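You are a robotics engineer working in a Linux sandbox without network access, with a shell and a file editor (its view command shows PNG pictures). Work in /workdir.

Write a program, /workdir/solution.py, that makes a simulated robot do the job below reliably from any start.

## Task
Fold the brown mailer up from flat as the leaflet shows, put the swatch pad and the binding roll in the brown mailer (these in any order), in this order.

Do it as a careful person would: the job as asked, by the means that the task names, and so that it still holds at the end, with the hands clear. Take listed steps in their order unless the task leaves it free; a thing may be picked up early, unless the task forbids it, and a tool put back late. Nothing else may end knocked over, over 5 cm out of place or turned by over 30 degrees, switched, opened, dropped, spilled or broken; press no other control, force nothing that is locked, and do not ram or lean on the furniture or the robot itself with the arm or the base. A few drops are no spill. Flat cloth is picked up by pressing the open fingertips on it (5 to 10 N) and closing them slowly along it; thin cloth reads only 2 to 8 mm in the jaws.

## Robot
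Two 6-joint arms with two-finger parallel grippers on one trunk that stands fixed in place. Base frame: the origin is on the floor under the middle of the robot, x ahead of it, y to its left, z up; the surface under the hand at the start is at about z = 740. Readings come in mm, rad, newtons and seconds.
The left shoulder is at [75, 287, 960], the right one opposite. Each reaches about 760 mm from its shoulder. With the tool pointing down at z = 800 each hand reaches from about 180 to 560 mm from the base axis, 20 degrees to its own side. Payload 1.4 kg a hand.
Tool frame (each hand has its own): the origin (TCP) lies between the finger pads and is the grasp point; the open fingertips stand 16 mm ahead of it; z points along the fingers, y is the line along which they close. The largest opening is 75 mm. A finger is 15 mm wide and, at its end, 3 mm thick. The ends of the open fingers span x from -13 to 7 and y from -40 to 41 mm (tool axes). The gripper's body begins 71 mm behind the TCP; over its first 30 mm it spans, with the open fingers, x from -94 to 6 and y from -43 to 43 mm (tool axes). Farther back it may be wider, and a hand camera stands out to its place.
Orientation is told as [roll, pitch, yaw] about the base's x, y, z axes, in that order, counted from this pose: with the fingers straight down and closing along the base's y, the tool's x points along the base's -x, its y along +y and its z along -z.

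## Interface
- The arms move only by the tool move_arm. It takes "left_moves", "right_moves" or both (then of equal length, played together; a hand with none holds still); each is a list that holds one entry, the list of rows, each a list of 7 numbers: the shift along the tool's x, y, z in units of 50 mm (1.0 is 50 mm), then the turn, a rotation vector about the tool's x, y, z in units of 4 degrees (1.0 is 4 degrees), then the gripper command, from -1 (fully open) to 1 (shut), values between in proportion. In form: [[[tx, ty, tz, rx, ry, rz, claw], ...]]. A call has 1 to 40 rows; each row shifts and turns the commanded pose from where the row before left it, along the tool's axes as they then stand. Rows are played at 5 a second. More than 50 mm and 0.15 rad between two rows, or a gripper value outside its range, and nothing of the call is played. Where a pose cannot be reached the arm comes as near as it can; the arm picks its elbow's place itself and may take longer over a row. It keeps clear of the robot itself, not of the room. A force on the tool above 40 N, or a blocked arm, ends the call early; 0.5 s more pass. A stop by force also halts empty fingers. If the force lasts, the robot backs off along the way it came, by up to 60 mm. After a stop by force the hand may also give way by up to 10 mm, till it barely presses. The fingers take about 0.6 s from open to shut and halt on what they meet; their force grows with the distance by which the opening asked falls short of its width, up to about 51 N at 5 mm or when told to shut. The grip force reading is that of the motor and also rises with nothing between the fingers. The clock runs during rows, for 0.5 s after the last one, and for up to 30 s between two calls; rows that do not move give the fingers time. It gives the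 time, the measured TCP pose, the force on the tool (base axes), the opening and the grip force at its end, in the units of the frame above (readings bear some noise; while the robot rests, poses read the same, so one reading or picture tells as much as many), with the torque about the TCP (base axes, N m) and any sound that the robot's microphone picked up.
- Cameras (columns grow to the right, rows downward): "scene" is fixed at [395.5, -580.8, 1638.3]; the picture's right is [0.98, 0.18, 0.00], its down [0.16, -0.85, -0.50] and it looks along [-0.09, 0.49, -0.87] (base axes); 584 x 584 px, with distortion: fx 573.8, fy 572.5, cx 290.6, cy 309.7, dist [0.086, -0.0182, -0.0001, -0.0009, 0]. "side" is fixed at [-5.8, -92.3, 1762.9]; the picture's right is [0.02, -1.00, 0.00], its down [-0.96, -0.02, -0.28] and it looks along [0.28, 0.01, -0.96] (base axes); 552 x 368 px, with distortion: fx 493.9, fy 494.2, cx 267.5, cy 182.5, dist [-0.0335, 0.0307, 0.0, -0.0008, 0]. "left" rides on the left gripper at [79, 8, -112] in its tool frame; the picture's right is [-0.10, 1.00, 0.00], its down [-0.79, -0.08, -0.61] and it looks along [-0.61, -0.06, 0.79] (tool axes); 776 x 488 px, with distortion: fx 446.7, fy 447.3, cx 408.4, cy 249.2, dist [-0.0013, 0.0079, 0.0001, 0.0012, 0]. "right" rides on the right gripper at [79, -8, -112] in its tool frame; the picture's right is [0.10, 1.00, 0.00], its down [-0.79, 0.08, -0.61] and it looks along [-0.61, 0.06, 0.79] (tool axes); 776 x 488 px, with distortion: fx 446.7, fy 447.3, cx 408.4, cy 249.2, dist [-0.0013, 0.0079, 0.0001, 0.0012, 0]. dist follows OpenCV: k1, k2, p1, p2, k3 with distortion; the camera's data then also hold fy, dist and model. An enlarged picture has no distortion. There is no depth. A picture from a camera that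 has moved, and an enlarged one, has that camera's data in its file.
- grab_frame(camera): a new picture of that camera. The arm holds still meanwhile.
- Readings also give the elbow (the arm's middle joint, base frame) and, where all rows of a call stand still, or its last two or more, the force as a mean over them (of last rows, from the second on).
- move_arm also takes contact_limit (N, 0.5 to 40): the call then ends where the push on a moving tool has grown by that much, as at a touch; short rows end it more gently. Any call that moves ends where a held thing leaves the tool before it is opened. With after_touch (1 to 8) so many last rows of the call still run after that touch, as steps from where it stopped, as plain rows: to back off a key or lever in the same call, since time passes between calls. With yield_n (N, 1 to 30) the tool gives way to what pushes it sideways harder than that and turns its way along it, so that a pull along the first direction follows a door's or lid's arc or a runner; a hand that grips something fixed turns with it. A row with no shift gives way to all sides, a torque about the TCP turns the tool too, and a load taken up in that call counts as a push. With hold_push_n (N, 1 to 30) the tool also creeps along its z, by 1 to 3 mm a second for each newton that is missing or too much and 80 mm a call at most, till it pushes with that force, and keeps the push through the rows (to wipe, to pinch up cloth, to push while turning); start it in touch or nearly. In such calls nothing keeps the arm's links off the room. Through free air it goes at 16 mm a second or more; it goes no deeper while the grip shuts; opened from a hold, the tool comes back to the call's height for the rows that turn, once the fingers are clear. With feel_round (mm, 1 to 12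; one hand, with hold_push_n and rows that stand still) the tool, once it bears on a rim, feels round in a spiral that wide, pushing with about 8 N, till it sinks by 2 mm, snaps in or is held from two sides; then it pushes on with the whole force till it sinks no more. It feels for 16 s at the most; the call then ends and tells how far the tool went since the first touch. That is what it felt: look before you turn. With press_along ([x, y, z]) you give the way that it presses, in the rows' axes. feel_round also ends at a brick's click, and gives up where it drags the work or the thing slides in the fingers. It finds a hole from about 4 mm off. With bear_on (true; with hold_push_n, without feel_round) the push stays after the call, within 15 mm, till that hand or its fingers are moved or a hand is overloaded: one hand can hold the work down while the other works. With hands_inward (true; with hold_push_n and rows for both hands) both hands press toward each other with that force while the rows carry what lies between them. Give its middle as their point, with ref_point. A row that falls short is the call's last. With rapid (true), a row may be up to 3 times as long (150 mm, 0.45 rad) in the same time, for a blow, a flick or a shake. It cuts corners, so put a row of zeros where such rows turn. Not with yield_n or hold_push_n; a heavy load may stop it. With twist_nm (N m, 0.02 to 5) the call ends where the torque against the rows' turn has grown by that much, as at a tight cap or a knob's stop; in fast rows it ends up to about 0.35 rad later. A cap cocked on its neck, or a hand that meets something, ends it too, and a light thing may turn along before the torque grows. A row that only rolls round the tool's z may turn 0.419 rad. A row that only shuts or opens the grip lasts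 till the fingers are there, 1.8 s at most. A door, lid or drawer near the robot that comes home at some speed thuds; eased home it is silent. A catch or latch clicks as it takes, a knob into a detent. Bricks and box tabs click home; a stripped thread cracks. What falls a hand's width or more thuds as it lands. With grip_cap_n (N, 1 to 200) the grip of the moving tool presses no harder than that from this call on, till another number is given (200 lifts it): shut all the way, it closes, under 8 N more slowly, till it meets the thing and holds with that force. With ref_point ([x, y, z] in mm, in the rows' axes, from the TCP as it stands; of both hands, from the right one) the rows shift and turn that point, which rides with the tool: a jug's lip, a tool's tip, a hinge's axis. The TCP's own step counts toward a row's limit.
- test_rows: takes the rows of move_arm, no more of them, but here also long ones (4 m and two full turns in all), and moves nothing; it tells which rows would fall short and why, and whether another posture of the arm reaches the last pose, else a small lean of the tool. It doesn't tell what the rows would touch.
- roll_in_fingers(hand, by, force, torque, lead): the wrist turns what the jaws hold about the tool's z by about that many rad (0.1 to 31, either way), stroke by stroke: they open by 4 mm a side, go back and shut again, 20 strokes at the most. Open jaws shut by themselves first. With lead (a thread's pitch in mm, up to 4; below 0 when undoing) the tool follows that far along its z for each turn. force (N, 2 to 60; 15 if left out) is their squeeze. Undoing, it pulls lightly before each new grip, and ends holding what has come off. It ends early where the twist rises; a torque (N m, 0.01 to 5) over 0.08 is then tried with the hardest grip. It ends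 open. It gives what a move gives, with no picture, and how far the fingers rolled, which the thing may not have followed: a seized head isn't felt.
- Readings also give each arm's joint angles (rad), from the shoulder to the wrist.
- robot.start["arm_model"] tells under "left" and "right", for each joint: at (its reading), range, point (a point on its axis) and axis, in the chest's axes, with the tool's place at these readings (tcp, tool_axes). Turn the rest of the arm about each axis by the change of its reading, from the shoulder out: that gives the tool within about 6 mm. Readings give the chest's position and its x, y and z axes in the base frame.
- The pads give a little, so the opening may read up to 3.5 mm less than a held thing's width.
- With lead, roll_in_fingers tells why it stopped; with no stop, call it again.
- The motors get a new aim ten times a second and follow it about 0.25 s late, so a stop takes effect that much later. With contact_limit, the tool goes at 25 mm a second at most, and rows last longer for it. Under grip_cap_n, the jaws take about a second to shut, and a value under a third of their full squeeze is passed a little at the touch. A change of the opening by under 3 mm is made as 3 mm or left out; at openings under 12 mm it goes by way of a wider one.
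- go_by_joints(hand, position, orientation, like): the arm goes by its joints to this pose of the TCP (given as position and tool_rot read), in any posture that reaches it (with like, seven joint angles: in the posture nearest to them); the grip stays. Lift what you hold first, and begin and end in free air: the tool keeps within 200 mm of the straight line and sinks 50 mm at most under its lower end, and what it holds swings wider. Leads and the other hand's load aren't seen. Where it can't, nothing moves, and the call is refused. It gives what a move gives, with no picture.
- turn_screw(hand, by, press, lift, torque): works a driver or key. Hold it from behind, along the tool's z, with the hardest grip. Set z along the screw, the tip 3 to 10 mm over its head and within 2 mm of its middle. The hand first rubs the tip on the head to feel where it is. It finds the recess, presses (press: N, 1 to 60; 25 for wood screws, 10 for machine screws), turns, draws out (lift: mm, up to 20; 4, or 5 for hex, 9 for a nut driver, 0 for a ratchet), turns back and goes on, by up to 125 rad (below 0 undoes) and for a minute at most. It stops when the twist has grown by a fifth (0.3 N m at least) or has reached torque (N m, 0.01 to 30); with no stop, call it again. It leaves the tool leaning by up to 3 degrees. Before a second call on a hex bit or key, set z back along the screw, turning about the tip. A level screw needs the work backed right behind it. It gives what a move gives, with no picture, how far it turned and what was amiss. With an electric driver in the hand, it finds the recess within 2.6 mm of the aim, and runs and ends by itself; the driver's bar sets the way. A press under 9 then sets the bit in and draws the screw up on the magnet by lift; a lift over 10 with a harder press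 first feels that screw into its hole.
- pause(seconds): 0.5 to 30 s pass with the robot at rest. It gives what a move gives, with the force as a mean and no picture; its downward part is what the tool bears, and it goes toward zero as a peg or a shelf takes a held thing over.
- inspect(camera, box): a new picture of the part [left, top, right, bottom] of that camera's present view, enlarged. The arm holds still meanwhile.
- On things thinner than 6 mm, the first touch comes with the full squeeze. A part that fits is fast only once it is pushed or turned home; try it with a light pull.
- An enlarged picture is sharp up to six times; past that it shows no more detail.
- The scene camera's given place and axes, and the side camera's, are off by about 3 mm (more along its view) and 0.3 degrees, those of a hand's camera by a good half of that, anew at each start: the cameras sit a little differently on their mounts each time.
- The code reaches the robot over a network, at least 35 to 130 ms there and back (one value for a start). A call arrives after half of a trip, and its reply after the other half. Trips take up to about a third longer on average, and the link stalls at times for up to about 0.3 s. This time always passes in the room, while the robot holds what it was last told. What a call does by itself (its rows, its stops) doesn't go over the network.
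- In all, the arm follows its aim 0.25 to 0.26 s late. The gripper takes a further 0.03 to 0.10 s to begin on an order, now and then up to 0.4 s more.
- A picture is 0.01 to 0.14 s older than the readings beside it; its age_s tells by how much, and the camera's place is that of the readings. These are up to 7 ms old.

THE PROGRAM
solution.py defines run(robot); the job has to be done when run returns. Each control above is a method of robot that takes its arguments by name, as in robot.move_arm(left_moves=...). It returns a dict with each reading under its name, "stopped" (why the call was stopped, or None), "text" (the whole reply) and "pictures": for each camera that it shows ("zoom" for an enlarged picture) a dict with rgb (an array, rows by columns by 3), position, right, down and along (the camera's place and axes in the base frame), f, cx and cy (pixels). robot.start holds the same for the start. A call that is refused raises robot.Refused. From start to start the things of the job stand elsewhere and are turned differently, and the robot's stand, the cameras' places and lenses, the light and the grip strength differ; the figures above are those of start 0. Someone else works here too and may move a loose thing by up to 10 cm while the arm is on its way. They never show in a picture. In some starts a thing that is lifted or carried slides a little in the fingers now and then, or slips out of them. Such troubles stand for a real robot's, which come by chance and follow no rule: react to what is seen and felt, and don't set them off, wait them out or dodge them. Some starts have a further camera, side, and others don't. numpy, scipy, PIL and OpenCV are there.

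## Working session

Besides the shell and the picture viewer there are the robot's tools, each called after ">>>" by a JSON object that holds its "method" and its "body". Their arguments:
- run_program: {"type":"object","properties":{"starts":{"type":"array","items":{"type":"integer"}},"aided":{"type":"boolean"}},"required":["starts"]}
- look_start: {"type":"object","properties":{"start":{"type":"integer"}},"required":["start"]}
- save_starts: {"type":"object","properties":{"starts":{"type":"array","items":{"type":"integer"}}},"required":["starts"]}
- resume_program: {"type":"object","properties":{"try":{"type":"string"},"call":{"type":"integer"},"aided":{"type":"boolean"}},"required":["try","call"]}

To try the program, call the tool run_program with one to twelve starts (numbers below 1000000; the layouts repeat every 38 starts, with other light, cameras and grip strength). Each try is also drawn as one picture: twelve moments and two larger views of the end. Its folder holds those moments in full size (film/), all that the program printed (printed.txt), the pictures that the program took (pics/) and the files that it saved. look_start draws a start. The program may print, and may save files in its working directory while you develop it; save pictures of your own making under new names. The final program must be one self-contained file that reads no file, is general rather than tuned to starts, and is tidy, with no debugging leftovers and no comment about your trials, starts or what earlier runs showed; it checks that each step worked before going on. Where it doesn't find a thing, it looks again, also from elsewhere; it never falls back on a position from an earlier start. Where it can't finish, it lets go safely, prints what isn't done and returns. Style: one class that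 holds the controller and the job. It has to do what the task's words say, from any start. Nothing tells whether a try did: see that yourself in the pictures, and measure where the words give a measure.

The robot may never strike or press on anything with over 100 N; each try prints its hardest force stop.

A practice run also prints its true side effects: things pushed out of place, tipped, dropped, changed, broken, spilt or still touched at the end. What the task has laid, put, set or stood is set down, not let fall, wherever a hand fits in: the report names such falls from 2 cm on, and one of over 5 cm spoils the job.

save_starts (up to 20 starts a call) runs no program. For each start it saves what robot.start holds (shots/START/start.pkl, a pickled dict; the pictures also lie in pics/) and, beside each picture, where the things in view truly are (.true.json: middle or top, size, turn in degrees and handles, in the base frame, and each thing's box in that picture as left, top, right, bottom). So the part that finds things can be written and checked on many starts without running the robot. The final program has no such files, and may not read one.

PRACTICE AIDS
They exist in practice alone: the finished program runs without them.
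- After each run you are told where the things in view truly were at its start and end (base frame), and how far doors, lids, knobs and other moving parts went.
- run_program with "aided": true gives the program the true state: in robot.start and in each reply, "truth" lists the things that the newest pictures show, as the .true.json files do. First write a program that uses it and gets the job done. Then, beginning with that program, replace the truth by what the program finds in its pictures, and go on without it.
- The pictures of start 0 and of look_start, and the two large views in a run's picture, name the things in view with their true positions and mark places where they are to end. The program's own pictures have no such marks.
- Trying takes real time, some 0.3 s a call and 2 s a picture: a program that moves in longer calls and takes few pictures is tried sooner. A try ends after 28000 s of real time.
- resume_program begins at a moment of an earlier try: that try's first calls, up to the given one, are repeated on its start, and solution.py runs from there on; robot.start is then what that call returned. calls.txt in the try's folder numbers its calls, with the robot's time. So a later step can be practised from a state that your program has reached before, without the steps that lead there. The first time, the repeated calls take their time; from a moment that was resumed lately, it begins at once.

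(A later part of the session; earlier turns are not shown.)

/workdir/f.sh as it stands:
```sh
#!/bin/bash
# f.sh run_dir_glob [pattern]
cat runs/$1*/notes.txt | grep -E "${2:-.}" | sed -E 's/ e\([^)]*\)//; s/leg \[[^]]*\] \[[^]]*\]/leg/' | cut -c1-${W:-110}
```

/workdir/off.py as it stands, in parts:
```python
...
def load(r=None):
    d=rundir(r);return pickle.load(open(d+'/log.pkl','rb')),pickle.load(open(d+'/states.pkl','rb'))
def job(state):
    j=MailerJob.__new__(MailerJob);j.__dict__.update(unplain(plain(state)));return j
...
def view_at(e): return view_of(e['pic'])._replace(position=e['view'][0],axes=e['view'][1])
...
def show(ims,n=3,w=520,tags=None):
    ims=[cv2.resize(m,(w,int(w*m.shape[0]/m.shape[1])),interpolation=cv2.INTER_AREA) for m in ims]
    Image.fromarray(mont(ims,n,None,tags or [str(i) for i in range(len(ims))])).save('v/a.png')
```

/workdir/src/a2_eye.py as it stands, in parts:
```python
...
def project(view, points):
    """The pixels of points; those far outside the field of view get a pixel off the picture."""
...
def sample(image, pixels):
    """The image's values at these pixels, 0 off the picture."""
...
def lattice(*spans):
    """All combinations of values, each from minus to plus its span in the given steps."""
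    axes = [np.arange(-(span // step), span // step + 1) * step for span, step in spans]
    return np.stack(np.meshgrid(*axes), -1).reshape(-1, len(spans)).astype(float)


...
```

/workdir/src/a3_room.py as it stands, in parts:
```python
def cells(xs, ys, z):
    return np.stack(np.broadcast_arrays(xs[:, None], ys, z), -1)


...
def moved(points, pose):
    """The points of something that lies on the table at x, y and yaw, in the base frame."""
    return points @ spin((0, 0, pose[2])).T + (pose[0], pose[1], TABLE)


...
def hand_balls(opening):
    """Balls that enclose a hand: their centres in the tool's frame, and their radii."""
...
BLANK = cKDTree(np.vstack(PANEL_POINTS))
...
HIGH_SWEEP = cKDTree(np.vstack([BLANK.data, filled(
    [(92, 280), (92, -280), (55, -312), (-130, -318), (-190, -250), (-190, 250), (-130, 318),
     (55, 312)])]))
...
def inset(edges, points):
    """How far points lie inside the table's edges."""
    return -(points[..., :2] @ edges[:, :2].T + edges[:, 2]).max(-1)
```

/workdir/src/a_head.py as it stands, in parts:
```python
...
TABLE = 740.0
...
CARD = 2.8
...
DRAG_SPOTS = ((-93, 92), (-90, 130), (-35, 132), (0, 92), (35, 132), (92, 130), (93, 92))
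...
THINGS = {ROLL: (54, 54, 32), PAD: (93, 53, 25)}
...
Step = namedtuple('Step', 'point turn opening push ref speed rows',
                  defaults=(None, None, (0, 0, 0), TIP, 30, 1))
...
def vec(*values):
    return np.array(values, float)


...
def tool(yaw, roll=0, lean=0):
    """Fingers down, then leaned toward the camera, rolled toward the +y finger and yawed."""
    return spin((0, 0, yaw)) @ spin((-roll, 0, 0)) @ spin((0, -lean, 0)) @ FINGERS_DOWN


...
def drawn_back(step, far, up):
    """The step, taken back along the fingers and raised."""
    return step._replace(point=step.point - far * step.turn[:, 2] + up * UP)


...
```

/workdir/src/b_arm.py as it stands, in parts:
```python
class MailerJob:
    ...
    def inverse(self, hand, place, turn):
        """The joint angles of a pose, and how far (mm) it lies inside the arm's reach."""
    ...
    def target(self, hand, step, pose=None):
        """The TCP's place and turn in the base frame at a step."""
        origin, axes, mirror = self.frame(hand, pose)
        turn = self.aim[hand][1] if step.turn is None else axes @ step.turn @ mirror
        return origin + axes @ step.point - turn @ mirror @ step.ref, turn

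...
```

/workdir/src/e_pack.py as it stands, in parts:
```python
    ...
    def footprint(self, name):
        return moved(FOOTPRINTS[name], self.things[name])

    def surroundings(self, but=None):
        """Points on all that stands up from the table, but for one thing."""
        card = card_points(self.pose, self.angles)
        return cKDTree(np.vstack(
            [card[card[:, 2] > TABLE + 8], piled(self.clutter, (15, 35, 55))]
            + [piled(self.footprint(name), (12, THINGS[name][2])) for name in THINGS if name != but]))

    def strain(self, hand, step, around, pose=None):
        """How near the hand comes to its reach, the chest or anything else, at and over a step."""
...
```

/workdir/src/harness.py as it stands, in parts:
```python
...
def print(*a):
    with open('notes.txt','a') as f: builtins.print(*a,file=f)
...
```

```bash
cd /workdir && cat src/a2_eye.py
```

```text
def card_edges():
    """Points along every panel's rim: the panel's number, the flat point, the outward normal."""
    found = []
    for number, panel in enumerate(PANELS.values()):
        for a, b in zip(panel.corners, np.roll(panel.corners, -1, 0)):
            length = np.linalg.norm(b - a)
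            normal = vec(a[1] - b[1], b[0] - a[0]) / length
            normal *= np.sign(normal @ (a - panel.corners.mean(0)))
            for along in np.arange(3, length - 2, 5):
                found.append((number, *(a + (b - a) * along / length), CARD / 2, *normal, 0))
    found = np.array(found)
    return found[:, 0].astype(int), found[:, 1:4], found[:, 4:]


EDGE_PANEL, EDGE_POINT, EDGE_NORMAL = card_edges()


@lru_cache(64)
def stacked(angle_items):
    return [np.array(part) for part in zip(*fold(dict(angle_items)).values())]


def placed(pose, angles):
    """All panels' turns and shifts in the base frame, for a mailer at x, y and yaw."""
    turns, shifts = stacked(tuple(angles.items()))
    yaw = spin((0, 0, pose[2]))
    return yaw @ turns, shifts @ yaw.T + (pose[0], pose[1], TABLE)


def chroma_of(colour):
    return (colour[..., 0] - colour[..., 2]) / (colour[..., 0] + colour[..., 2] + 10)


def balanced(colour):
    """The picture with its brightness and colour cast set by the blue table in it."""
    few = colour[::4, ::4]
    bluish = few[(chroma_of(few) < -0.05) & (few[..., 1] > few[..., 0])]
    if len(bluish) < 500:
        return colour
    usual = abs(chroma_of(bluish) - np.percentile(chroma_of(bluish), 30)) < 0.02
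    return colour * np.float32(TABLE_COLOUR / np.median(bluish[usual], 0))


def view_of(picture):
    """A picture with its camera, and with what in it has the colour of card or of the table."""
    colour = balanced(cv2.GaussianBlur(picture['rgb'].astype(np.float32), (0, 0), 0.8))
    (red, green, blue), chroma = cv2.split(colour), chroma_of(colour)
    card = (chroma > 0.1) & (green > 0.62 * red) & (green < 0.92 * red)
    table = (chroma < -0.1) & (green > 0.62 * blue)
    return View(vec(*picture['position']),
                np.array([picture['right'], picture['down'], picture['along']], float),
                vec(picture['f'], picture.get('fy', picture['f'])),
                vec(picture['cx'], picture['cy']), picture.get('dist', np.zeros(5)),
                colour, card.astype(np.float32), table.astype(np.float32))


def project(view, points):
    """The pixels of points; those far outside the field of view get a pixel off the picture."""
    local = (points - view.position) @ view.axes.T
    flat = local[..., :2] / np.maximum(local[..., 2:], 1)
    x, y = flat[..., 0], flat[..., 1]
    k1, k2, p1, p2, k3 = view.dist
    r2 = np.minimum(x * x + y * y, 2)
    bulge = 1 + r2 * (k1 + r2 * (k2 + r2 * k3))
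    bent = np.stack([x * bulge + 2 * p1 * x * y + p2 * (r2 + 2 * x * x),
                     y * bulge + 2 * p2 * x * y + p1 * (r2 + 2 * y * y)], -1)
    return np.where(r2[..., None] < 2, bent, flat) * view.focal + view.centre


def sample(image, pixels):
    """The image's values at these pixels, 0 off the picture."""
    spots = np.clip(pixels, -9, 9999).astype(np.float32).reshape(-1, 2)
    padded = np.resize(spots, (len(spots) // 1000 + 1, 1000, 2))
    values = cv2.remap(image, padded, None, cv2.INTER_LINEAR)
    return values.reshape(-1, *image.shape[2:])[:len(spots)].reshape(*pixels.shape[:-1],
                                                                    *image.shape[2:])


def first_hit(eye, points, turns, shifts):
    """How far along the ray from the eye through each point (1 at the point) card is met."""
    nearest = np.full(len(points), np.inf)
    for panel, turn, shift in zip(PANELS.values(), turns, shifts):
        start, rays = (eye - shift) @ turn, (points - eye) @ turn
        far = (CARD / 2 - start[2]) / np.where(abs(rays[:, 2]) > 1e-9, rays[:, 2], 1e-9)
        met = (far > 0) & inside(panel.corners, start + far[:, None] * rays)
        nearest = np.where(met, np.minimum(nearest, far), nearest)
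    return nearest


def outline(view, pose, angles):
    """The rim points that form the card's outline: their numbers, and their flat points."""
    turns, shifts = placed(pose, angles)
    turn, shift = turns[EDGE_PANEL], shifts[EDGE_PANEL]
    eye = np.einsum('ni,nij->nj', view.position - shift, turn) - EDGE_POINT
    rim_shows = (eye * EDGE_NORMAL).sum(1) > 0
    flat = EDGE_POINT + np.outer(np.sign(eye[:, 2]) * np.where(rim_shows, -1, 1), UP * CARD / 2)
    clear = np.all([np.isinf(first_hit(view.position, np.einsum(
        'nij,nj->ni', turn, EDGE_POINT + out * EDGE_NORMAL) + shift, turns, shifts))
        for out in (1.5, 5)], 0)
    broadside = abs(eye[:, 2]) > 0.1 * np.linalg.norm(eye, axis=1)
    chosen = np.flatnonzero(clear & broadside)
    return chosen, flat[chosen]


def carried(pose, angles, chosen, flat):
    """Flat points of the chosen rim points' panels, in the base frame."""
    turns, shifts = placed(pose, angles)
    return np.einsum('nij,nj->ni', turns[EDGE_PANEL[chosen]], flat) + shifts[EDGE_PANEL[chosen]]


def find_edges(view, pose, angles, reach):
    """Seeks the step from card to table across the expected outline, `reach` pixels each way."""
    chosen, flat = outline(view, pose, angles)
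    normals = EDGE_NORMAL[chosen]
    at, out, along = (project(view, carried(pose, angles, chosen, flat + step))
                      for step in (0, normals, np.cross(normals, UP)))
    across = (along - at)[:, ::-1] * (1, -1)
    across *= (np.sign(((out - at) * across).sum(1))
               / (np.linalg.norm(across, axis=1) + 1e-9))[:, None]
    offsets = np.arange(-reach - 3, reach + 3.1, 0.5)
    line = at[:, None] + across[:, None] * offsets[:, None]
    warmth = sample(view.colour[..., 0] - view.colour[..., 2], line)
    drop = ((warmth[:, 4:-8] - warmth[:, 8:-4]) * sample(view.card, line[:, :-12])
            * sample(view.table, line[:, 12:]))
    best = np.clip(drop.argmax(1), 1, drop.shape[1] - 2)
    before, peak, after = (drop[np.arange(len(at)), best + k] for k in (-1, 0, 1))
    finer = np.clip((before - after) / (2 * (before - 2 * peak + after) - 1e-6), -1, 1)
    pixels = at + across * (offsets[6:-6][best] + finer / 2)[:, None]
    seen = peak > 12
    return Edges(chosen[seen], flat[seen], pixels[seen], across[seen])


def misfit(view, pose, angles, edges):
    """How many pixels each found edge lies from where this mailer would have it."""
    at = project(view, carried(pose, angles, edges.chosen, edges.flat))
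    return ((at - edges.pixels) * edges.across).sum(1)


def nudged(view, change):
    """The view with its camera turned (degrees) and shifted (mm) a little."""
    return view._replace(axes=spin(change[:3]) @ view.axes, position=view.position + change[3:])


def align(view, pose, angles, camera_doubt, pose_doubt, angle_doubt, reaches):
    """Fits camera, pose and crease angles to the edges in a view, each within its doubt."""
    names = list(angle_doubt)
    doubt = np.r_[np.repeat(camera_doubt, 3), np.repeat(pose_doubt, (2, 1)),
                  list(angle_doubt.values())]

    def unpack(x):
        x = x * doubt
        return (nudged(view, x[:6]), pose + x[6:9],
                {**angles, **{name: angles.get(name, 0) + d for name, d in zip(names, x[9:])}})

    x = np.zeros(len(doubt))
    for reach in reaches:
        edges = find_edges(*unpack(x), reach)
        for _ in range(3):
            off = misfit(*unpack(x), edges)
            slopes = np.array([misfit(*unpack(x + 0.01 * step), edges) - off
                               for step in np.eye(len(x))]) / 0.01
            weighted = slopes / (1 + (5 * off / reach) ** 2) / reach
            x = x - np.linalg.solve(weighted @ slopes.T + np.eye(len(x)), weighted @ off + x)
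    good = abs(misfit(*unpack(x), edges)) < 1.5
    spread = doubt * np.sqrt(np.diag(np.linalg.inv(weighted @ slopes.T + np.eye(len(x)))))
    return Fit(*unpack(x), Edges(*(part[good] for part in edges)), spread[6:9],
               dict(zip(names, spread[9:])))


def hangs_on(name, crease):
    return name is not None and (name == crease or hangs_on(PANELS[name].parent, crease))


def silhouette(view, pose, angles):
    """Which pixels the mailer would cover, in a picture of a quarter of the size."""
    covered = np.zeros_like(view.card[::4, ::4])
    for panel, turn, shift in zip(PANELS.values(), *placed(pose, angles)):
        pixels = project(view, panel.corners @ turn.T[:2] + CARD / 2 * turn[:, 2] + shift)
        cv2.fillConvexPoly(covered, np.int32(pixels.clip(-9999, 9999)), 1, shift=2)
    return covered


def rim_score(view, pose, angles, chosen):
    """The share of these rim points at which the picture steps from card to something else."""
    points = np.array([carried(pose, angles, chosen, EDGE_POINT[chosen] + out * EDGE_NORMAL[chosen])
                       for out in (-3.5, 3.5)])
    shown = first_hit(view.position, points[0], *placed(pose, angles)) > 0.98
    pixels = project(view, points)
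    inner, outer = sample(view.colour, pixels)
    step = np.linalg.norm(inner - outer, axis=1) / (np.linalg.norm(inner + outer, axis=1) + 1)
    return np.mean(np.minimum(step / 0.1, 1) * shown * outer.any(1) * sample(view.card, pixels[0]))


def seek_angle(view, pose, angles, crease):
    """The angle of a crease that best explains the picture."""
    chosen = np.flatnonzero(np.array([hangs_on(name, crease) for name in PANELS])[EDGE_PANEL])
    tried = np.arange(-80, 140, 3.0) if 'ear' in crease else np.arange(0, 110, 1.5)
    trials = [{**angles, crease: angle} for angle in tried]
    covers = np.array([silhouette(view, pose, trial) for trial in trials])
    changing = (covers.sum((1, 2)) - covers.min(0).sum()).max()
    scores = ((covers * (view.card - view.table)[::4, ::4]).sum((1, 2)) / max(changing, 200)
              + [rim_score(view, pose, trial, chosen) for trial in trials]
              - abs(tried - angles.get(crease, 0)) / 1000)
    return tried[scores.argmax()]


def outline_scores(view, pose, angles, turns, shifts):
    """For rigid moves of the mailer, the share of its outline that parts card from table."""
    chosen, flat = (part[::3] for part in outline(view, pose, angles))
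    pairs = np.array([carried(pose, angles, chosen, flat + out * EDGE_NORMAL[chosen])
                      for out in (-9, 9)])
    sign = cv2.GaussianBlur(view.card - view.table, (0, 0), 2)
    scores = []
    for first in range(0, len(turns), 2000):
        moved = (pairs @ turns[first:first + 2000, None].swapaxes(-1, -2)
                 + shifts[first:first + 2000, None, None])
        inner, outer = sample(sign, project(view, moved)).swapaxes(0, 1)
        scores.append((np.minimum(inner, -outer) + (inner - outer) / 4).mean(1) / 1.5)
    return np.concatenate(scores)


def lattice(*spans):
    """All combinations of values, each from minus to plus its span in the given steps."""
    axes = [np.arange(-(span // step), span // step + 1) * step for span, step in spans]
    return np.stack(np.meshgrid(*axes), -1).reshape(-1, len(spans)).astype(float)


def seek_mailer(view, pose, angles, far, turned):
    """The best pose of the mailer within that far and that many degrees, with its score."""
    for moves in (lattice((far, 14), (far, 14), (turned, 5)), lattice((9, 3), (9, 3), (3, 1))):
        turns = Rotation.from_euler('z', moves[:, 2:], degrees=True).as_matrix()
        centre = vec(pose[0], pose[1], 0)
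        scores = outline_scores(view, pose, angles, turns,
                                centre - turns @ centre + moves * (1, 1, 0))
        pose = pose + moves[scores.argmax()]
    return pose, scores.max()


def seek_camera(view, pose):
    """The view with its camera turned so that it best shows the flat blank at this pose."""
    for moves in (lattice((7.5, 1.5), (7.5, 1.5), (6, 3)), lattice((1, 0.5), (1, 0.5), (2, 1))):
        turns = view.axes.T @ Rotation.from_rotvec(moves, degrees=True).as_matrix() @ view.axes
        scores = outline_scores(view, pose, {}, turns, view.position - turns @ view.position)
        view = view._replace(axes=view.axes @ turns[scores.argmax()])
    return view


def agreement(view, pose, angles):
    """The share of the expected outline that the picture bears out, where it can tell."""
    chosen, flat = outline(view, pose, angles)
    inner, outer = (project(view, carried(pose, angles, chosen, flat + out * EDGE_NORMAL[chosen]))
                    for out in (-6, 6))
    right = (sample(view.card, inner) * sample(view.table, outer)).sum()
    wrong = np.maximum(sample(view.table, inner),
                       sample(view.card, inner) * sample(view.card, outer)).sum()
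    return (right + 8) / (right + wrong + 8)


def read_mailer(view, pose, angles, creases):
    """Fits the mailer's pose and crease angles to a view; these creases may lie anywhere."""
    loose = {name: 3 for name, angle in angles.items() if angle}
    fit = align(view, pose, angles, (0.25, 1), (4, 1.5), {**loose, **dict.fromkeys(creases, 8)},
                (16, 8, 4))
    if len(fit.edges.chosen) > 25:
        pose = fit.pose
    for crease in creases:
        angles = {**angles, crease: seek_angle(view, pose, angles, crease)}
    if not creases:
        return fit
    return align(view, pose, angles, (0.25, 1), (3, 1), {**loose, **dict.fromkeys(creases, 4)},
                 (8, 4))
```

```bash
cd /workdir && ls runs | tail -5; ls runs/100_start0*; tail -5 runs/100_start0*/calls.txt | cut -c1-600; W=160 ./f.sh 100_start7; W=160 ./f.sh 100_start31
```

```text
098_start3
099_start3
100_start0
100_start31
100_start7
calls.txt
film
film.png
log.pkl
notes.txt
pics
printed.txt
solution.py
states.pkl
37 70.5 s move_arm
38 70.6 s grab_frame
39 73.5 s move_arm
40 73.5 s grab_frame
41 83.9 s move_arm
== stage 0 at 0.0
survey [442.5 230.7  43.5] gauge [  8.3 -12.1  -1.8] cpu 44
   saw22 roll [296 -31   0] 0.48 err[ 4 -2  0] z756
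   saw22  pad [412 -47 140] 0.50 err[ 0 -1  3] z752
   saw23 roll [292 -31   0] 0.95 err[ 0 -2  0] z756
   saw23  pad [408 -49 140] 0.75 err[-4 -3  3] z752
   saw24 roll [292 -31   0] 0.66 err[ 0 -2  0] z756
   saw24  pad [410 -51 140] 0.74 err[-2 -5  3] z752
== stage 1 at 74.6
[75] pose [442.5 230.7  43.5] 245.9 goal [422. 195.   3.] 38.5: r(-305,260,170) F(-2,0,0) g75/0   
[75] plan 90 [21, (-180, 0, 21), array([540. , -85.3,  60. ])]: r(-305,260,170) F(-2,0,0) g75/0   
   saw25  pad [410 -45 136] 0.80 err[-2  1 -1] z752
[94] at: r(-213,180,8) F(0,0,1) g75/0   
[96] grip: r(-213,180,7) F(-1,0,1) g52/24   
[101] over: r(-144,296,48) F(3,1,-1) g52/24   
[103] down: r(-146,295,6) F(1,1,3) g52/24   
   saw26  pad [538 -87  60] 0.78 err[ 0 -5 -1] z752
[108] drag [422. 195.   3.] [(array([-35. , 132. ,   3.8]), -26), (array([-93. ,  92. ,   6.2]), -18)]: r(-164,302,101) F(5,2,-1) g64/0   
[116] slid: l(-59,124,6) F(-7,0,15) g0/39  M[29  6 22] 
[120] look27 n218 a0.98 : l(-14,224,148) F(1,0,-2) g0/39   
[120] pose [446.  213.8  24.8] 131.2 goal [422. 195.   3.] 37.3: l(-14,224,148) F(1,0,-2) g0/39   
[120] drag [422. 195.   3.] [(array([-35. , 132. ,   3.8]), -26), (array([-35. , 132. ,   6.2]), -26)]: l(-14,224,148) F(1,0,-2) g0/39   
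[136] slid: l(-46,128,6) F(-6,1,16) g0/39  M[9 1 8] 
[140] look28 n198 a0.98 : l(-49,229,150) F(-1,0,-1) g0/39   
[140] pose [427.1 194.8   9.9] 53.3 goal [422. 195.   3.] 37.1: l(-49,229,150) F(-1,0,-1) g0/39   
[140] drag [422. 195.   3.] [(array([-35. , 132. ,   3.8]), -26), (array([-35., 132.,   5.]), -26)]: l(-49,229,150) F(-1,0,-1) g0/39   
[160] slid: l(-42,129,6) F(-5,-3,12) g0/39  M[6 1 5] 
[164] look29 n181 a0.98 : l(-55,222,151) F(3,-1,0) g0/39   
[164] pose [425.3 196.    7.5] 46.5 goal [422. 195.   3.] 37.1: l(-55,222,151) F(3,-1,0) g0/39   
[164] drag [422. 195.   3.] [(array([-35. , 132. ,   3.8]), -26), (array([-35., 132.,   5.]), -26)]: l(-55,222,151) F(3,-1,0) g0/39   
[182] slid: l(-42,128,7) F(-4,-2,13) g0/39  M[4 0 3] 
[185] look30 n185 a0.98 : l(-61,225,152) F(0,-1,-1) g0/39   
[185] pose [424.  195.    6.3] 43.3 goal [422. 195.   3.] 37.1: l(-61,225,152) F(0,-1,-1) g0/39   
[185] drag [422. 195.   3.] [(array([-35. , 132. ,   3.8]), -26), (array([-35., 132.,   5.]), -26)]: l(-61,225,152) F(0,-1,-1) g0/39   
[205] slid: l(-42,127,6) F(-5,-3,12) g0/39  M[3 0 3] 
[208] look31 n178 a0.98 : l(-59,226,150) F(0,1,0) g0/39   
EXC Trouble the blank does not follow the fingers ['place_blank:1583']
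[208] end: l(-59,226,150) F(0,1,0) g0/39   
[208] end: r(-81,213,149) F(2,-2,0) g0/36   
== stage 0 at 0.0
survey [409.1 -30.3  18.6] gauge [-13.2  -7.9  -1.5] cpu 46
   saw22 roll [ 238 -232    0] 0.11 err[ 2 -6  0] z756
   saw22  pad [ 358 -256   20] 0.90 err[ 2 -4  1] z752
   saw23 roll [ 238 -228    0] 0.26 err[ 2 -2  0] z756
   saw23  pad [ 354 -252   20] 0.79 err[-2  0  1] z752
   saw24 roll [ 236 -226    0] 0.61 err[0 0 0] z756
   saw24  pad [  80 -560    0] -0.00 err[-276 -308  -19] z752
== stage 1 at 73.2
[73] pose [409.1 -30.3  18.6] 123.6 goal [406.  85.   9.] 8.5: r(-137,374,169) F(3,2,1) g75/0   
[73] drag [406.  85.   9.] [(array([-35. , 132. ,   3.8]), -26), (array([-35. , 132. ,   3.8]), -26)]: r(-137,374,169) F(3,2,1) g75/0   
[90] slid: l(-33,127,4) F(-1,-4,7) g0/44  M[ -3 -19   0] 
[93] look25 n63 a0.96 : l(-69,244,149) F(2,0,0) g0/44   
[93] pose [407.4  64.9   9. ] 9.3 goal [406.  85.   9.] 8.2: l(-69,244,149) F(2,0,0) g0/44   
[93] plan 4 [0, (0, 0, 21), array([ 358. , -268.3,    0. ])]: l(-69,244,149) F(2,0,0) g0/44   
   saw26  pad [ 354 -254   20] 0.88 err[-2 -2  1] z752
[109] at: r(-102,306,5) F(0,1,-1) g74/0   
[112] grip: r(-103,306,5) F(0,1,0) g53/22   
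[114] over: r(-101,322,47) F(-1,0,0) g53/22   
[117] down: r(-101,321,5) F(0,-1,0) g53/22   
   saw27  pad [ 358 -270    0] 0.88 err[-2 -3  1] z752
== stage 2 at 120.6
```

```bash
cd /workdir && cat off.py t72.py smoke.py dry.py t67.py
```

```text
import sys,pickle,glob,time
src=''.join(open('src/'+f).read() for f in('a_head.py','a2_eye.py','a3_room.py','b_arm.py','c_see.py','d_job.py','e_pack.py'));exec(src)
from mont import mont
from PIL import Image
np.set_printoptions(precision=1,suppress=True,linewidth=200)
h=open('src/harness.py').read();exec(h[h.index('def plain'):h.index('class Spy')])
def rundir(r=None):
    R=str(r).split('_')
    return glob.glob(f'runs/{int(R[0]):03d}_'+('start'+R[1] if R[1:] else '*'))[0] if r else sorted(glob.glob('runs/*'))[-1]
def load(r=None):
    d=rundir(r);return pickle.load(open(d+'/log.pkl','rb')),pickle.load(open(d+'/states.pkl','rb'))
def job(state):
    j=MailerJob.__new__(MailerJob);j.__dict__.update(unplain(plain(state)));return j
def shot_of(e): return e['posture'],view_of(e['pic'])._replace(position=e['mount'][0],axes=e['mount'][1])
def view_at(e): return view_of(e['pic'])._replace(position=e['view'][0],axes=e['view'][1])
def draw(img,view,pose,angles,col=(0,255,0),all_=False):
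    img=np.ascontiguousarray(img)
    if all_:
        T,S=placed(pose,angles);P=np.einsum('nij,nj->ni',T[EDGE_PANEL],EDGE_POINT+UP*1.4)+S[EDGE_PANEL]
    else:
        ch,fl=outline(view,pose,angles);P=carried(pose,angles,ch,fl)
    for p in project(view,P):
        if abs(p).max()<3000: cv2.circle(img,(int(p[0]*8),int(p[1]*8)),10,col,-1,cv2.LINE_AA,3)
    return img
def show(ims,n=3,w=520,tags=None):
    ims=[cv2.resize(m,(w,int(w*m.shape[0]/m.shape[1])),interpolation=cv2.INTER_AREA) for m in ims]
    Image.fromarray(mont(ims,n,None,tags or [str(i) for i in range(len(ims))])).save('v/a.png')
"""offline planner test on true geometry"""
import sys,time;A=sys.argv;sys.argv=['x']
exec(open('dry.py').read().split("if __name__")[0])
L=pickle.load(open('layouts.pkl','rb'))
class Plan(Dry):
    def glance(s,names,centre,far): return None,dict.fromkeys(names,.9)
    def note(s,t):
        if t[:4] in('plan','TROU') or t[:4]=='pose' and not any(o[:4]=='pose' for o in s.out): s.out.append(t)
    def width(s,h): return 53 if s.opening[h]==0 else s.opening[h]
    def carry(s,name,*a):
        p=s.things[name];s.out.append(f'{name[-4:-3]}{p.round()}');super().carry(name,*a)
def setup(k,rng=None):
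    d=L[k];j=Plan(30,d['M']);j.out=[];j.things={ROLL:vec(*d['roll'][:2],0),PAD:vec(*d['pad'][:2],d['pad'][2]%180)};t=d['tray']
    j.table=ConvexHull([(t[0]-189,-600),(t[0]-189,t[1]+765),(t[0]+411,t[1]+765),(t[0]+411,-600)]).equations
    c=cells(np.arange(60,860,5.),np.arange(-560,640,5.),TABLE);x,y=c[...,0]-t[0],c[...,1]-t[1]
    m=((abs(x)<122)&(abs(y)<112))|((abs(abs(x)-60)<12)&(abs(y)<135))|((x>205)&(x<400)&(y<335)&(y>-100));c=c[m]
    j.clutter=c[cKDTree(moved(BLANK.data,j.pose)).query(c)[0]>15]
    for h in HANDS: j.travel(h,j.within_reach(h,Step((20,170,190),tool(-75,0,10))))
    j.rec=[];return j
if __name__=='__main__':
  for k in eval(A[1]):
    if L[k]['tray'] is None: continue
    j=setup(k);t0=time.time();S=j.stages()
    try:
        j.place_blank();t1=time.time()-t0
        j.angles={'front':88,'back':88,**{f'{h} {p}':90 for h in HANDS for p in('front ear','back ear','outer','top','inner')}}
        j.hold('left',(8,36),(-20,0,36));S[12]();S[13]()
    except Trouble as e: j.out.append(f'EXC {e}')
    o=' | '.join(j.out);o=re.sub(r'np.float64\((-?\d+)[.\d]*\)',r'\1',o).replace('array','').replace('.,',',').replace('. ',' ').replace('.]',']');o=re.sub(' +',' ',o).replace('[ ','[').replace(', ',',')
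    print(k,f'{t1:.0f}+{time.time()-t0:.0f}s',o,'CHECK','; '.join(f'{a} {b} {c} {v[0]:.0f}{v[1]}' for (a,b,c),v in check(j,L[k]['tray'],lim=dict(ik=5,slab=8,hands=10,card=5,board=5,tray=5,wall=20)).items()),flush=True)
"""smoke.py run stage: runs solution.py against a kinematic fake from that checkpoint; prints the call to resume from"""
import sys,pickle,glob,os,runpy,numpy as np,cv2
from scipy.spatial.transform import Rotation
R=sys.argv[1].split('_');d=os.path.abspath(glob.glob(f'runs/{int(R[0]):03d}_'+('start'+R[1] if R[1:] else '*'))[0]);S=pickle.load(open(d+'/states.pkl','rb'))[int(sys.argv[2])]
pics=pickle.load(open('shots/25/start.pkl','rb'))['pictures'];FD=np.diag([-1.,1,-1])
class Fake:
    class Refused(Exception): pass
    def __init__(s):
        s.P={h:(p,(S['order'][h]['v'] if isinstance(S['order'][h],dict) else S['order'][h])[1]) for h,p in zip(('left','right'),S['_pos'])};s.g=dict(S['opening']);s.t=S['_clock'];s.start=s.rep()
        if s.t==0: s.start=pickle.load(open('/workdir/shots/25/start.pkl','rb'))
    def rep(s):
        r={'stopped':None,'clock':s.t,'text':'','pictures':{}}
        for h in s.P: r.update({h+'_position':s.P[h][0],h+'_tool_rot':Rotation.from_matrix(s.P[h][1]@FD).as_euler('xyz'),h+'_grip_width':max(s.g[h],9),h+'_finger_force':10,h+'_wrist_force':(0,0,0),h+'_moment':(0,0,0)})
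        return r
    def move_arm(s,**k):
        for h in s.P:
            for r in k.get(h+'_moves',[[]])[0]:
                r=np.array(r);assert np.linalg.norm(r[:3])<=1 and np.linalg.norm(r[3:6])*4<=8.59
                p,R=s.P[h];s.P[h]=p+R@r[:3]*50,R@cv2.Rodrigues(np.radians(r[3:6]*4))[0];s.g[h]=(1-r[6])*37.5
        s.t+=.7+.2*max(len(v[0]) for n,v in k.items() if 'moves' in n);return s.rep()
    def pause(s,seconds): s.t+=seconds;return s.rep()
    def grab_frame(s,camera):
        p=dict(pics[camera if camera in pics else 'scene'])
        if camera in s.P: m=S['mount'][camera];x,R=s.P[camera];A=m[1]@R.T;p.update(position=x+R@m[0],right=A[0],down=A[1],along=A[2])
        return {'pictures':{camera:p},'text':'','stopped':None,'clock':s.t}
os.makedirs('/tmp/smoke',exist_ok=True);os.chdir('/tmp/smoke');open('notes.txt','w').close()
f=Fake();runpy.run_path('/workdir/solution.py')['run'](f);t=open('notes.txt').read()
print(t[t.index('EXC'):][:400] if 'EXC' in t else f'ok {f.t-S["_clock"]:.0f} s, {len(t)} chars')
print('resume',os.path.basename(d),[l.split()[:2] for l in open(d+'/calls.txt') if abs(float(l.split()[1])-S['_clock'])<.7])
import sys,pickle,inspect
src=''.join(open('src/'+f).read() for f in('a_head.py','a2_eye.py','a3_room.py','b_arm.py','c_see.py','d_job.py','e_pack.py'));exec(src)
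import geo
np.set_printoptions(precision=0,suppress=True,linewidth=200)
SHORT={'front':'F','back':'B','lid':'lid','tuck':'tk'}
for s in HANDS:
    for n,k in(('outer','O'),('top','T'),('inner','I'),('front ear','fe'),('back ear','be'),('wing','w')): SHORT[f'{s} {n}']=s[0].upper()+k
def frames():
    f=sys._getframe(1)
    while f: yield type('F',(),{'function':f.f_code.co_name});f=f.f_back
class Fake:
    def __init__(s,start):
        s.start=start;s.P={h:(vec(*start[h+'_position']),Rotation.from_euler('xyz',start[h+'_tool_rot']).as_matrix()@FINGERS_DOWN) for h in HANDS};s.g={h:75 for h in HANDS};s.t=0
    def rep(s):
        r={'stopped':None,'clock':s.t,'text':''}
        for h in HANDS: r.update({h+'_position':s.P[h][0],h+'_tool_rot':Rotation.from_matrix(s.P[h][1]@FINGERS_DOWN).as_euler('xyz'),h+'_grip_width':max(s.g[h],9),h+'_finger_force':10,h+'_wrist_force':(0,0,0)})
        return r
    def move_arm(s,**k):
        for h in HANDS:
            for r in k.get(h+'_moves',[[]])[0]:
                assert np.linalg.norm(r[:3])<=1 and np.linalg.norm(r[3:6])*4<=8.59
                p,R=s.P[h];s.P[h]=p+R@r[:3]*50,R@spin(vec(*r[3:6])*4);s.g[h]=(1-r[6])*37.5
        s.t+=.7+.2*max(len(v[0]) for n,v in k.items() if 'moves' in n);return s.rep()
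    def pause(s,seconds): s.t+=seconds;return s.rep()
class Dry(MailerJob):
    def __init__(s,k,pose):
        super().__init__(Fake(pickle.load(open(f'shots/{k}/start.pkl','rb'))));s.pose=vec(*pose);s.rec=[];s.free=False
    def true_pose(s,h): return s.aim[h] if h in s.aim else super().true_pose(h)
    def look(s,hand,*a,**k):
        s.rec[-1]['look']=hand
    def press_side(s,*a): super().press_side(*a);s.clicks+=2
    def hold(s,*a,**k): s.free=False;super().hold(*a,**k)
    def bend(s,hand,c,least,action,*d):
        action(hand,*d)
    def swing(s,h,st):
        s.free=True;r=super().swing(h,st);s.free=False;return r
    def row(s,h,*a):
        r=super().row(h,*a);fn=[f.function for f in frames() if f.function not in('row','swing','straight','move','travel','<listcomp>','<dictcomp>','<lambda>','<module>')][:2] or ['-']
        s.rec.append(dict(h=h,P={x:s.aim[x] for x in HANDS},g=dict(s.opening),an=dict(s.angles),free=s.free,fn=fn[0]+'<'+fn[-1],pose=s.pose.copy()));return r
def spheres(j,h,P,g):
    q,m=j.inverse(h,*P);_,_,pts,ax=j.forward(h,q);S=geo.spheres_c(g);J4,el=pts[3],pts[2]
    return np.vstack([P[0]+S[:,:3]@P[1].T,pts[4]+25*ax[4],J4,(2*J4+el)/3,(J4+2*el)/3,el]),np.r_[S[:,3],geo.ARM_R],m
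def check(j,tray=None,verbose=True,lim=dict(ik=12,slab=15,hands=15,card=12,board=20,tray=10,wall=20)):
    worst={}
    for r in j.rec:
        h=r['h'];C,rr,m=spheres(j,h,r['P'][h],r['g'][h]);o='left' if h=='right' else 'right';C2,r2,_=spheres(j,o,r['P'][o],r['g'][o])
        box=lambda lo,hi:(np.linalg.norm(np.maximum(np.maximum(vec(*lo)-C,C-vec(*hi)),0),axis=1)-rr).min()
        v=dict(ik=m,slab=box((-200,-360,830),(130,360,890)),hands=(np.linalg.norm(C[:,None]-C2,axis=2)-rr[:,None]-r2).min())
        if r['free']:
            L=(C-(r['pose'][0],r['pose'][1],740))@spin((0,0,r['pose'][2]));t,_=geo.tree({SHORT[k]:a for k,a in r['an'].items()});v['card']=min((t.query(L)[0]-rr).min(),(L[:,2]-rr).min())
        if tray is not None:
            d=np.stack([((tray[0]+195+.5*(C[:,2]-740))-C[:,0])*.894,C[:,1]-tray[1]-340,C[:,2]-1010],1);v['board']=(np.where((d>0).any(1),np.linalg.norm(np.maximum(d,0),axis=1),d.max(1))-rr).min()
            v['tray']=box((tray[0]-140,tray[1]-135,740),(tray[0]+125,tray[1]+118,795));v['wall']=(tray[0]+411-C[:,0]-rr).min()
        for k,x in v.items():
            if x<lim[k]: key=(r['fn'],h[0],k);worst[key]=min(worst.get(key,(99,'')),(x,str(((r['P'][h][0]+16*r['P'][h][1][:,2]-(r['pose'][0],r['pose'][1],740))@spin((0,0,r['pose'][2]))).round().astype(int).tolist()).replace(' ','')+'FM'[not r['free']]))
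    return worst
if __name__=='__main__':
    for pose in eval(sys.argv[1]):
        j=Dry(30,pose)
        try:
            for h in HANDS: j.travel(h,j.within_reach(h,Step((20,170,190),tool(-75,0,10))))
            j.rec=[]
            for st in j.stages()[1:]: st()
        except Trouble as e: print(e,j.rec[-1]['fn'])
        print(pose,round(j.robot.t),'; '.join(f'{a} {b} {c} {v[0]:.0f} {v[1]}' for (a,b,c),v in check(j).items()))
import sys;A=sys.argv;sys.argv=['x']
exec(open('dry.py').read().split("if __name__")[0].replace("exec(src)","exec(src.replace('if room < 0:','if 0:'))"))
for pose in eval(A[1]):
    j=Dry(30,pose)
    for h in HANDS: j.travel(h,j.within_reach(h,Step((20,170,190),tool(-75,0,10))))
    j.rec=[]
    for st in j.stages()[1:]: st()
    print(pose,'; '.join(f'{a} {b} {c} {v[0]:.0f} {v[1]}' for (a,b,c),v in check(j,lim=dict(ik=12,slab=10,hands=12,card=-99)).items()))
```

```bash
cd /workdir && cat > t73.py <<'E'
import sys;A=sys.argv;sys.argv=['x']
exec(open('off.py').read())
ims=[]
for r in A[1:]:
    log,S=load(r);j=job({k:v for k,v in S[1].items() if k[0]!='_'})
    im=np.full((420,620,3),255,np.uint8);P=lambda p:(int((620-p[1])/2),int((880-p[0])/2))
    c=cells(np.arange(60,860,5.),np.arange(-560,620,5.),TABLE).reshape(-1,3)
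    for p in c[inset(j.table,c)>0]: cv2.circle(im,P(p),2,(190,210,230),-1)
    for p in j.clutter: cv2.circle(im,P(p),1,(0,0,0),-1)
    for p in moved(BLANK.data,j.pose): cv2.circle(im,P(p),1,(200,140,60),-1)
    goal=min(lattice((24, 8), (120, 10), (6, 3)) + (398, 135, 9), key=j.drawback)
    for p in moved(HIGH_SWEEP.data,goal): cv2.circle(im,P(p),0,(0,160,0),-1)
    for n in THINGS:
        for p in j.footprint(n): cv2.circle(im,P(p),1,(255,0,0),-1)
    ims.append(im)
show(ims,3,520,A[1:])
E
python3 t73.py 100_0 100_7 100_31
```

```text
(no output)
```

View /workdir/v/a.png

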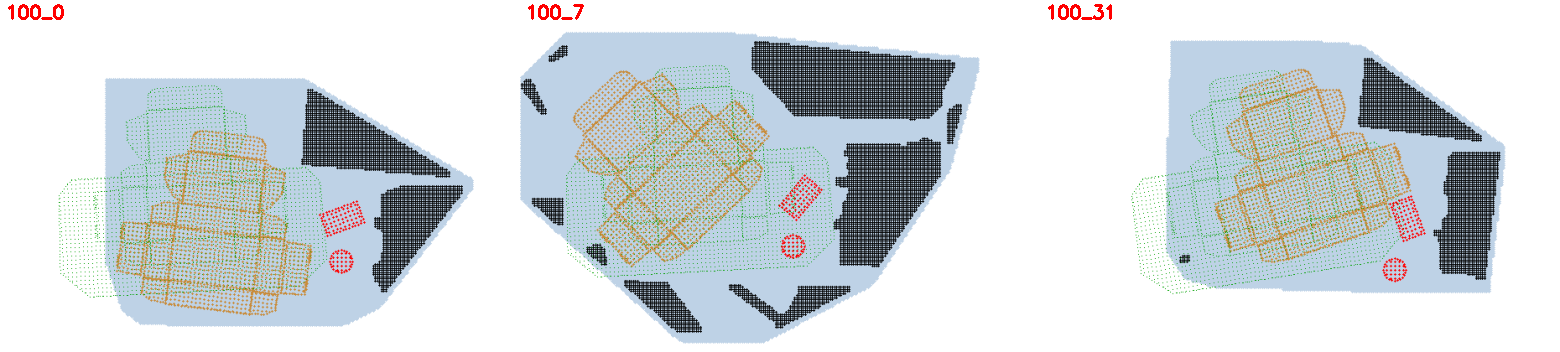

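View /workdir/runs/100_start7/film.png

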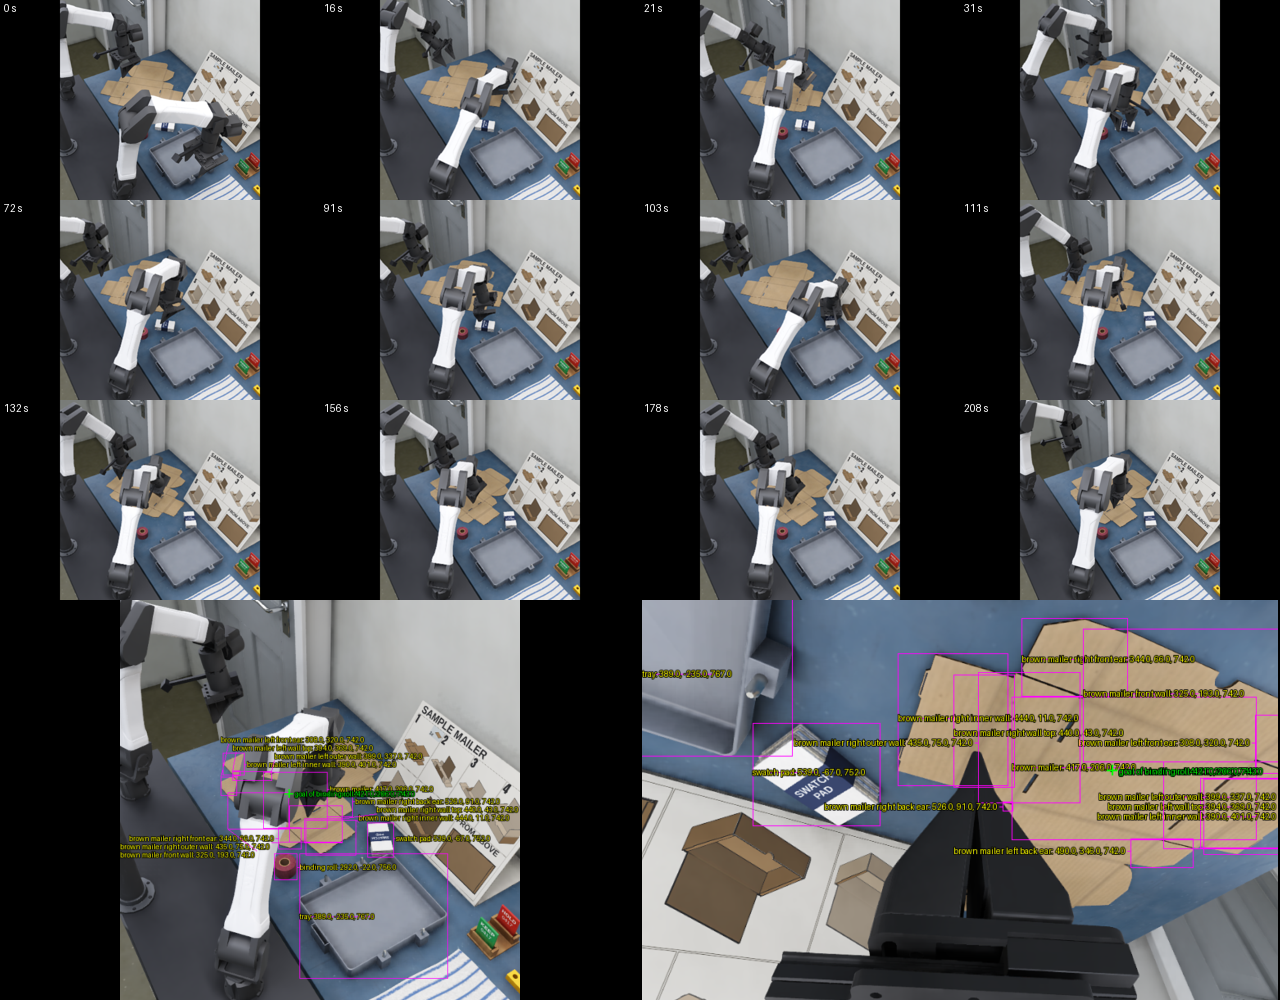

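```bash
cd /workdir && cat > t74.py <<'E'
import sys;A=sys.argv;sys.argv=['x']
exec(open('off.py').read())
log,S=load('100_0');j=job({k:v for k,v in S[1].items() if k[0]!='_'})
around=j.surroundings();goal=vec(374,165,3)
for spot in DRAG_SPOTS[2:3]:
  for yaw in (0,-30,-60,-90):
    for lean in (10,22):
        st=Step(vec(*spot,CARD+lean/10),tool(yaw,0,lean),0);pl,tn=j.target('right',drawn_back(st,0,75));b,r=hand_balls(0);C=pl+b@tn.T
        print(yaw,lean,round(j.strain('right',st,around)),j.inverse('right',pl,tn)[0]*57.3,C[-1],C[-2])
log,S=load('100_7');ims=[]
for i in (0,1,4,5,12,13,22,23,24):
    v=view_at(log[i]);im=np.clip(v.colour,0,255).astype(np.uint8);im[v.table>0]=im[v.table>0]//2+(0,120,0);ims.append(im)
show(ims,3,420)
E
python3 t74.py; grep -n -i "slab\|chest" *.py | grep -v solution | cut -c1-200 | head
```

```text
0 10 1600 [ 60.   18.6 116.3  41.2  -9.2 -66.9] [103.4  -3.  941.7] [ 220.8  -18.1 1019.5]
0 22 1600 [ 66.6  15.6 120.6  37.4 -21.1 -72.7] [ 80.4  -0.1 917.6] [ 179.2  -12.7 1018.2]
-30 10 1600 [ 60.6  18.6 116.4  37.   -6.1 -37.5] [111.  -58.9 941.7] [ 220.1  -13.3 1019.5]
-30 22 1600 [ 65.2  11.1 127.1  25.2 -14.7 -40.3] [ 89.6 -67.9 917.6] [ 181.4  -29.5 1018.2]
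-60 10 601 [ 61.5  18.6 116.5  35.   -1.5  -8.7] [ 145.5 -103.6  941.7] [ 217.2   -9.5 1019.5]
-60 22 1487 [ 62.7   9.  130.4  19.   -3.7  -9.3] [ 131.4 -122.   917.6] [ 191.8  -42.8 1018.2]
-90 10 0 [ 62.5  18.6 116.5  35.5   3.4  19.9] [ 197.7 -125.   941.7] [ 212.7   -7.7 1019.5]
-90 22 0 [ 59.9   9.5 129.5  20.5   8.3  21.3] [ 194.7 -148.   917.6] [ 207.4  -49.2 1018.2]
cho.py:40:    """per pose: (ik margin, slab, card, other hand)"""
cho.py:44:        o=[b['m'].min(),b['slab'].min(),c]
dev.py:83:    t=[l for l in r['text'].split('\n') if not l.startswith(('left','right','chest','clock'))]
dry.py:43:def check(j,tray=None,verbose=True,lim=dict(ik=12,slab=15,hands=15,card=12,board=20,tray=10,wall=20)):
dry.py:48:        v=dict(ik=m,slab=box((-200,-360,830),(130,360,890)),hands=(np.linalg.norm(C[:,None]-C2,axis=2)-rr[:,None]-r2).min())
geo.py:88:    Cw=C@M.T+o;d=np.stack([Cw[...,0]-130,abs(Cw[...,2]-860)-30],-1);slab=(np.where((d>0).any(-1),np.linalg.norm(np.maximum(d,0),axis=-1),d.max(-1))-r).min(1)
geo.py:89:    return dict(q=q,m=m,C=C,r=r,slab=slab)
lib.py:14:    def __init__(s,m,chest=(0,0,960.)):
lib.py:17:        s.pt=np.array(m['point'])[idx]+chest; s.ax=np.array(m['axis'])[idx]
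lib.py:19:        s.tcp=np.array(m['tcp'])+chest
```

View /workdir/v/a.png

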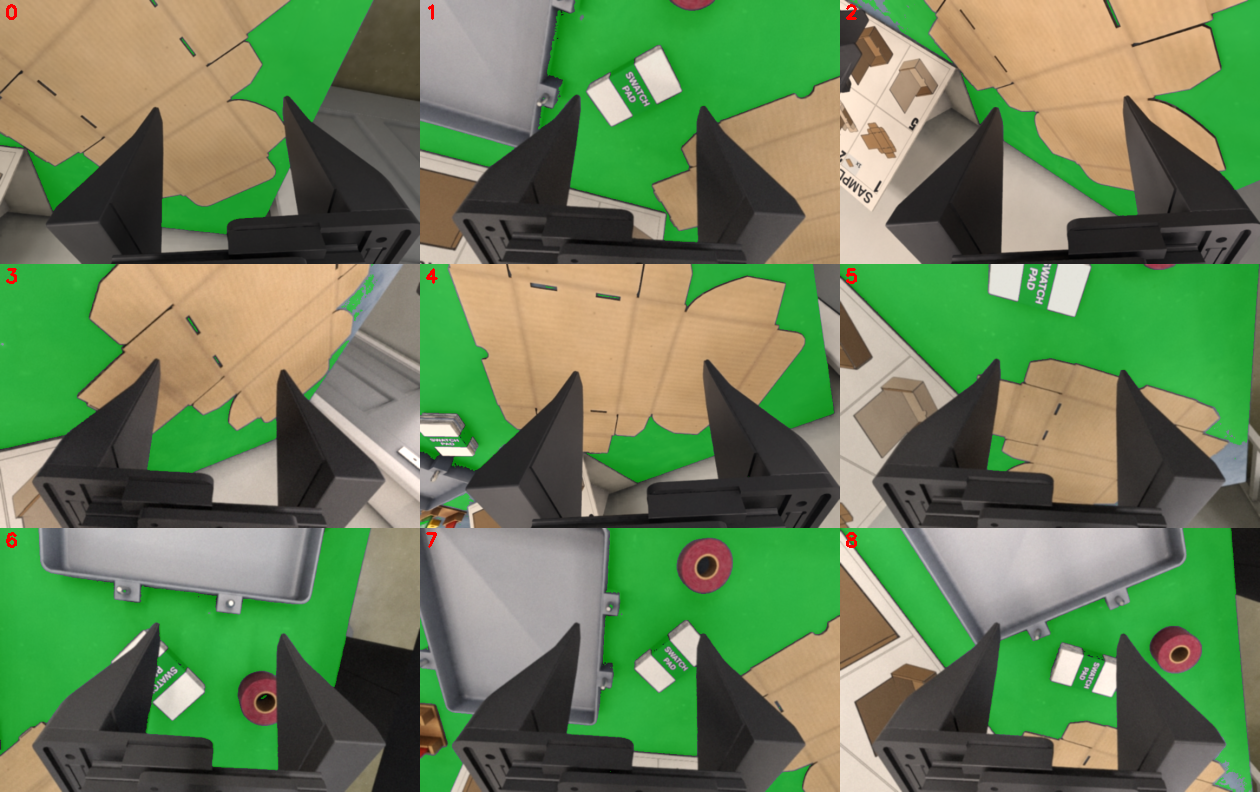

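```bash
cd /workdir && cat > t74.py <<'E'
import sys;A=sys.argv;sys.argv=['x']
exec(open('off.py').read())
log,S=load('100_7');ims=[];tags=[]
spots = cells(np.arange(60, 860, 5.0), np.arange(-560, 640, 5.0), TABLE)
out=(spots[...,0]<180)|(spots[...,1]>550)
for i in range(25):
    v=view_at(log[i]);m=(sample(v.table,project(v,spots))>.5)&(np.linalg.norm(spots-v.position,axis=-1)<2.6*(v.position[2]-TABLE))
    if (m&out).sum()>5:
        print(i,(m&out).sum(),(v.colour.mean((0,1))/log[i]['pic']['rgb'].mean((0,1))).round(2)*10);im=log[i]['pic']['rgb'].copy();im[v.table>0]=im[v.table>0]//2+(0,120,0);ims.append(im);tags.append(str(i))
show(ims[:6],3,420,tags[:6])
E
python3 t74.py
```

```text
2 962 [11.1 12.9 13.8]
18 964 [18.9 22.5 23.1]
20 77 [12.5 11.7 10.3]
```

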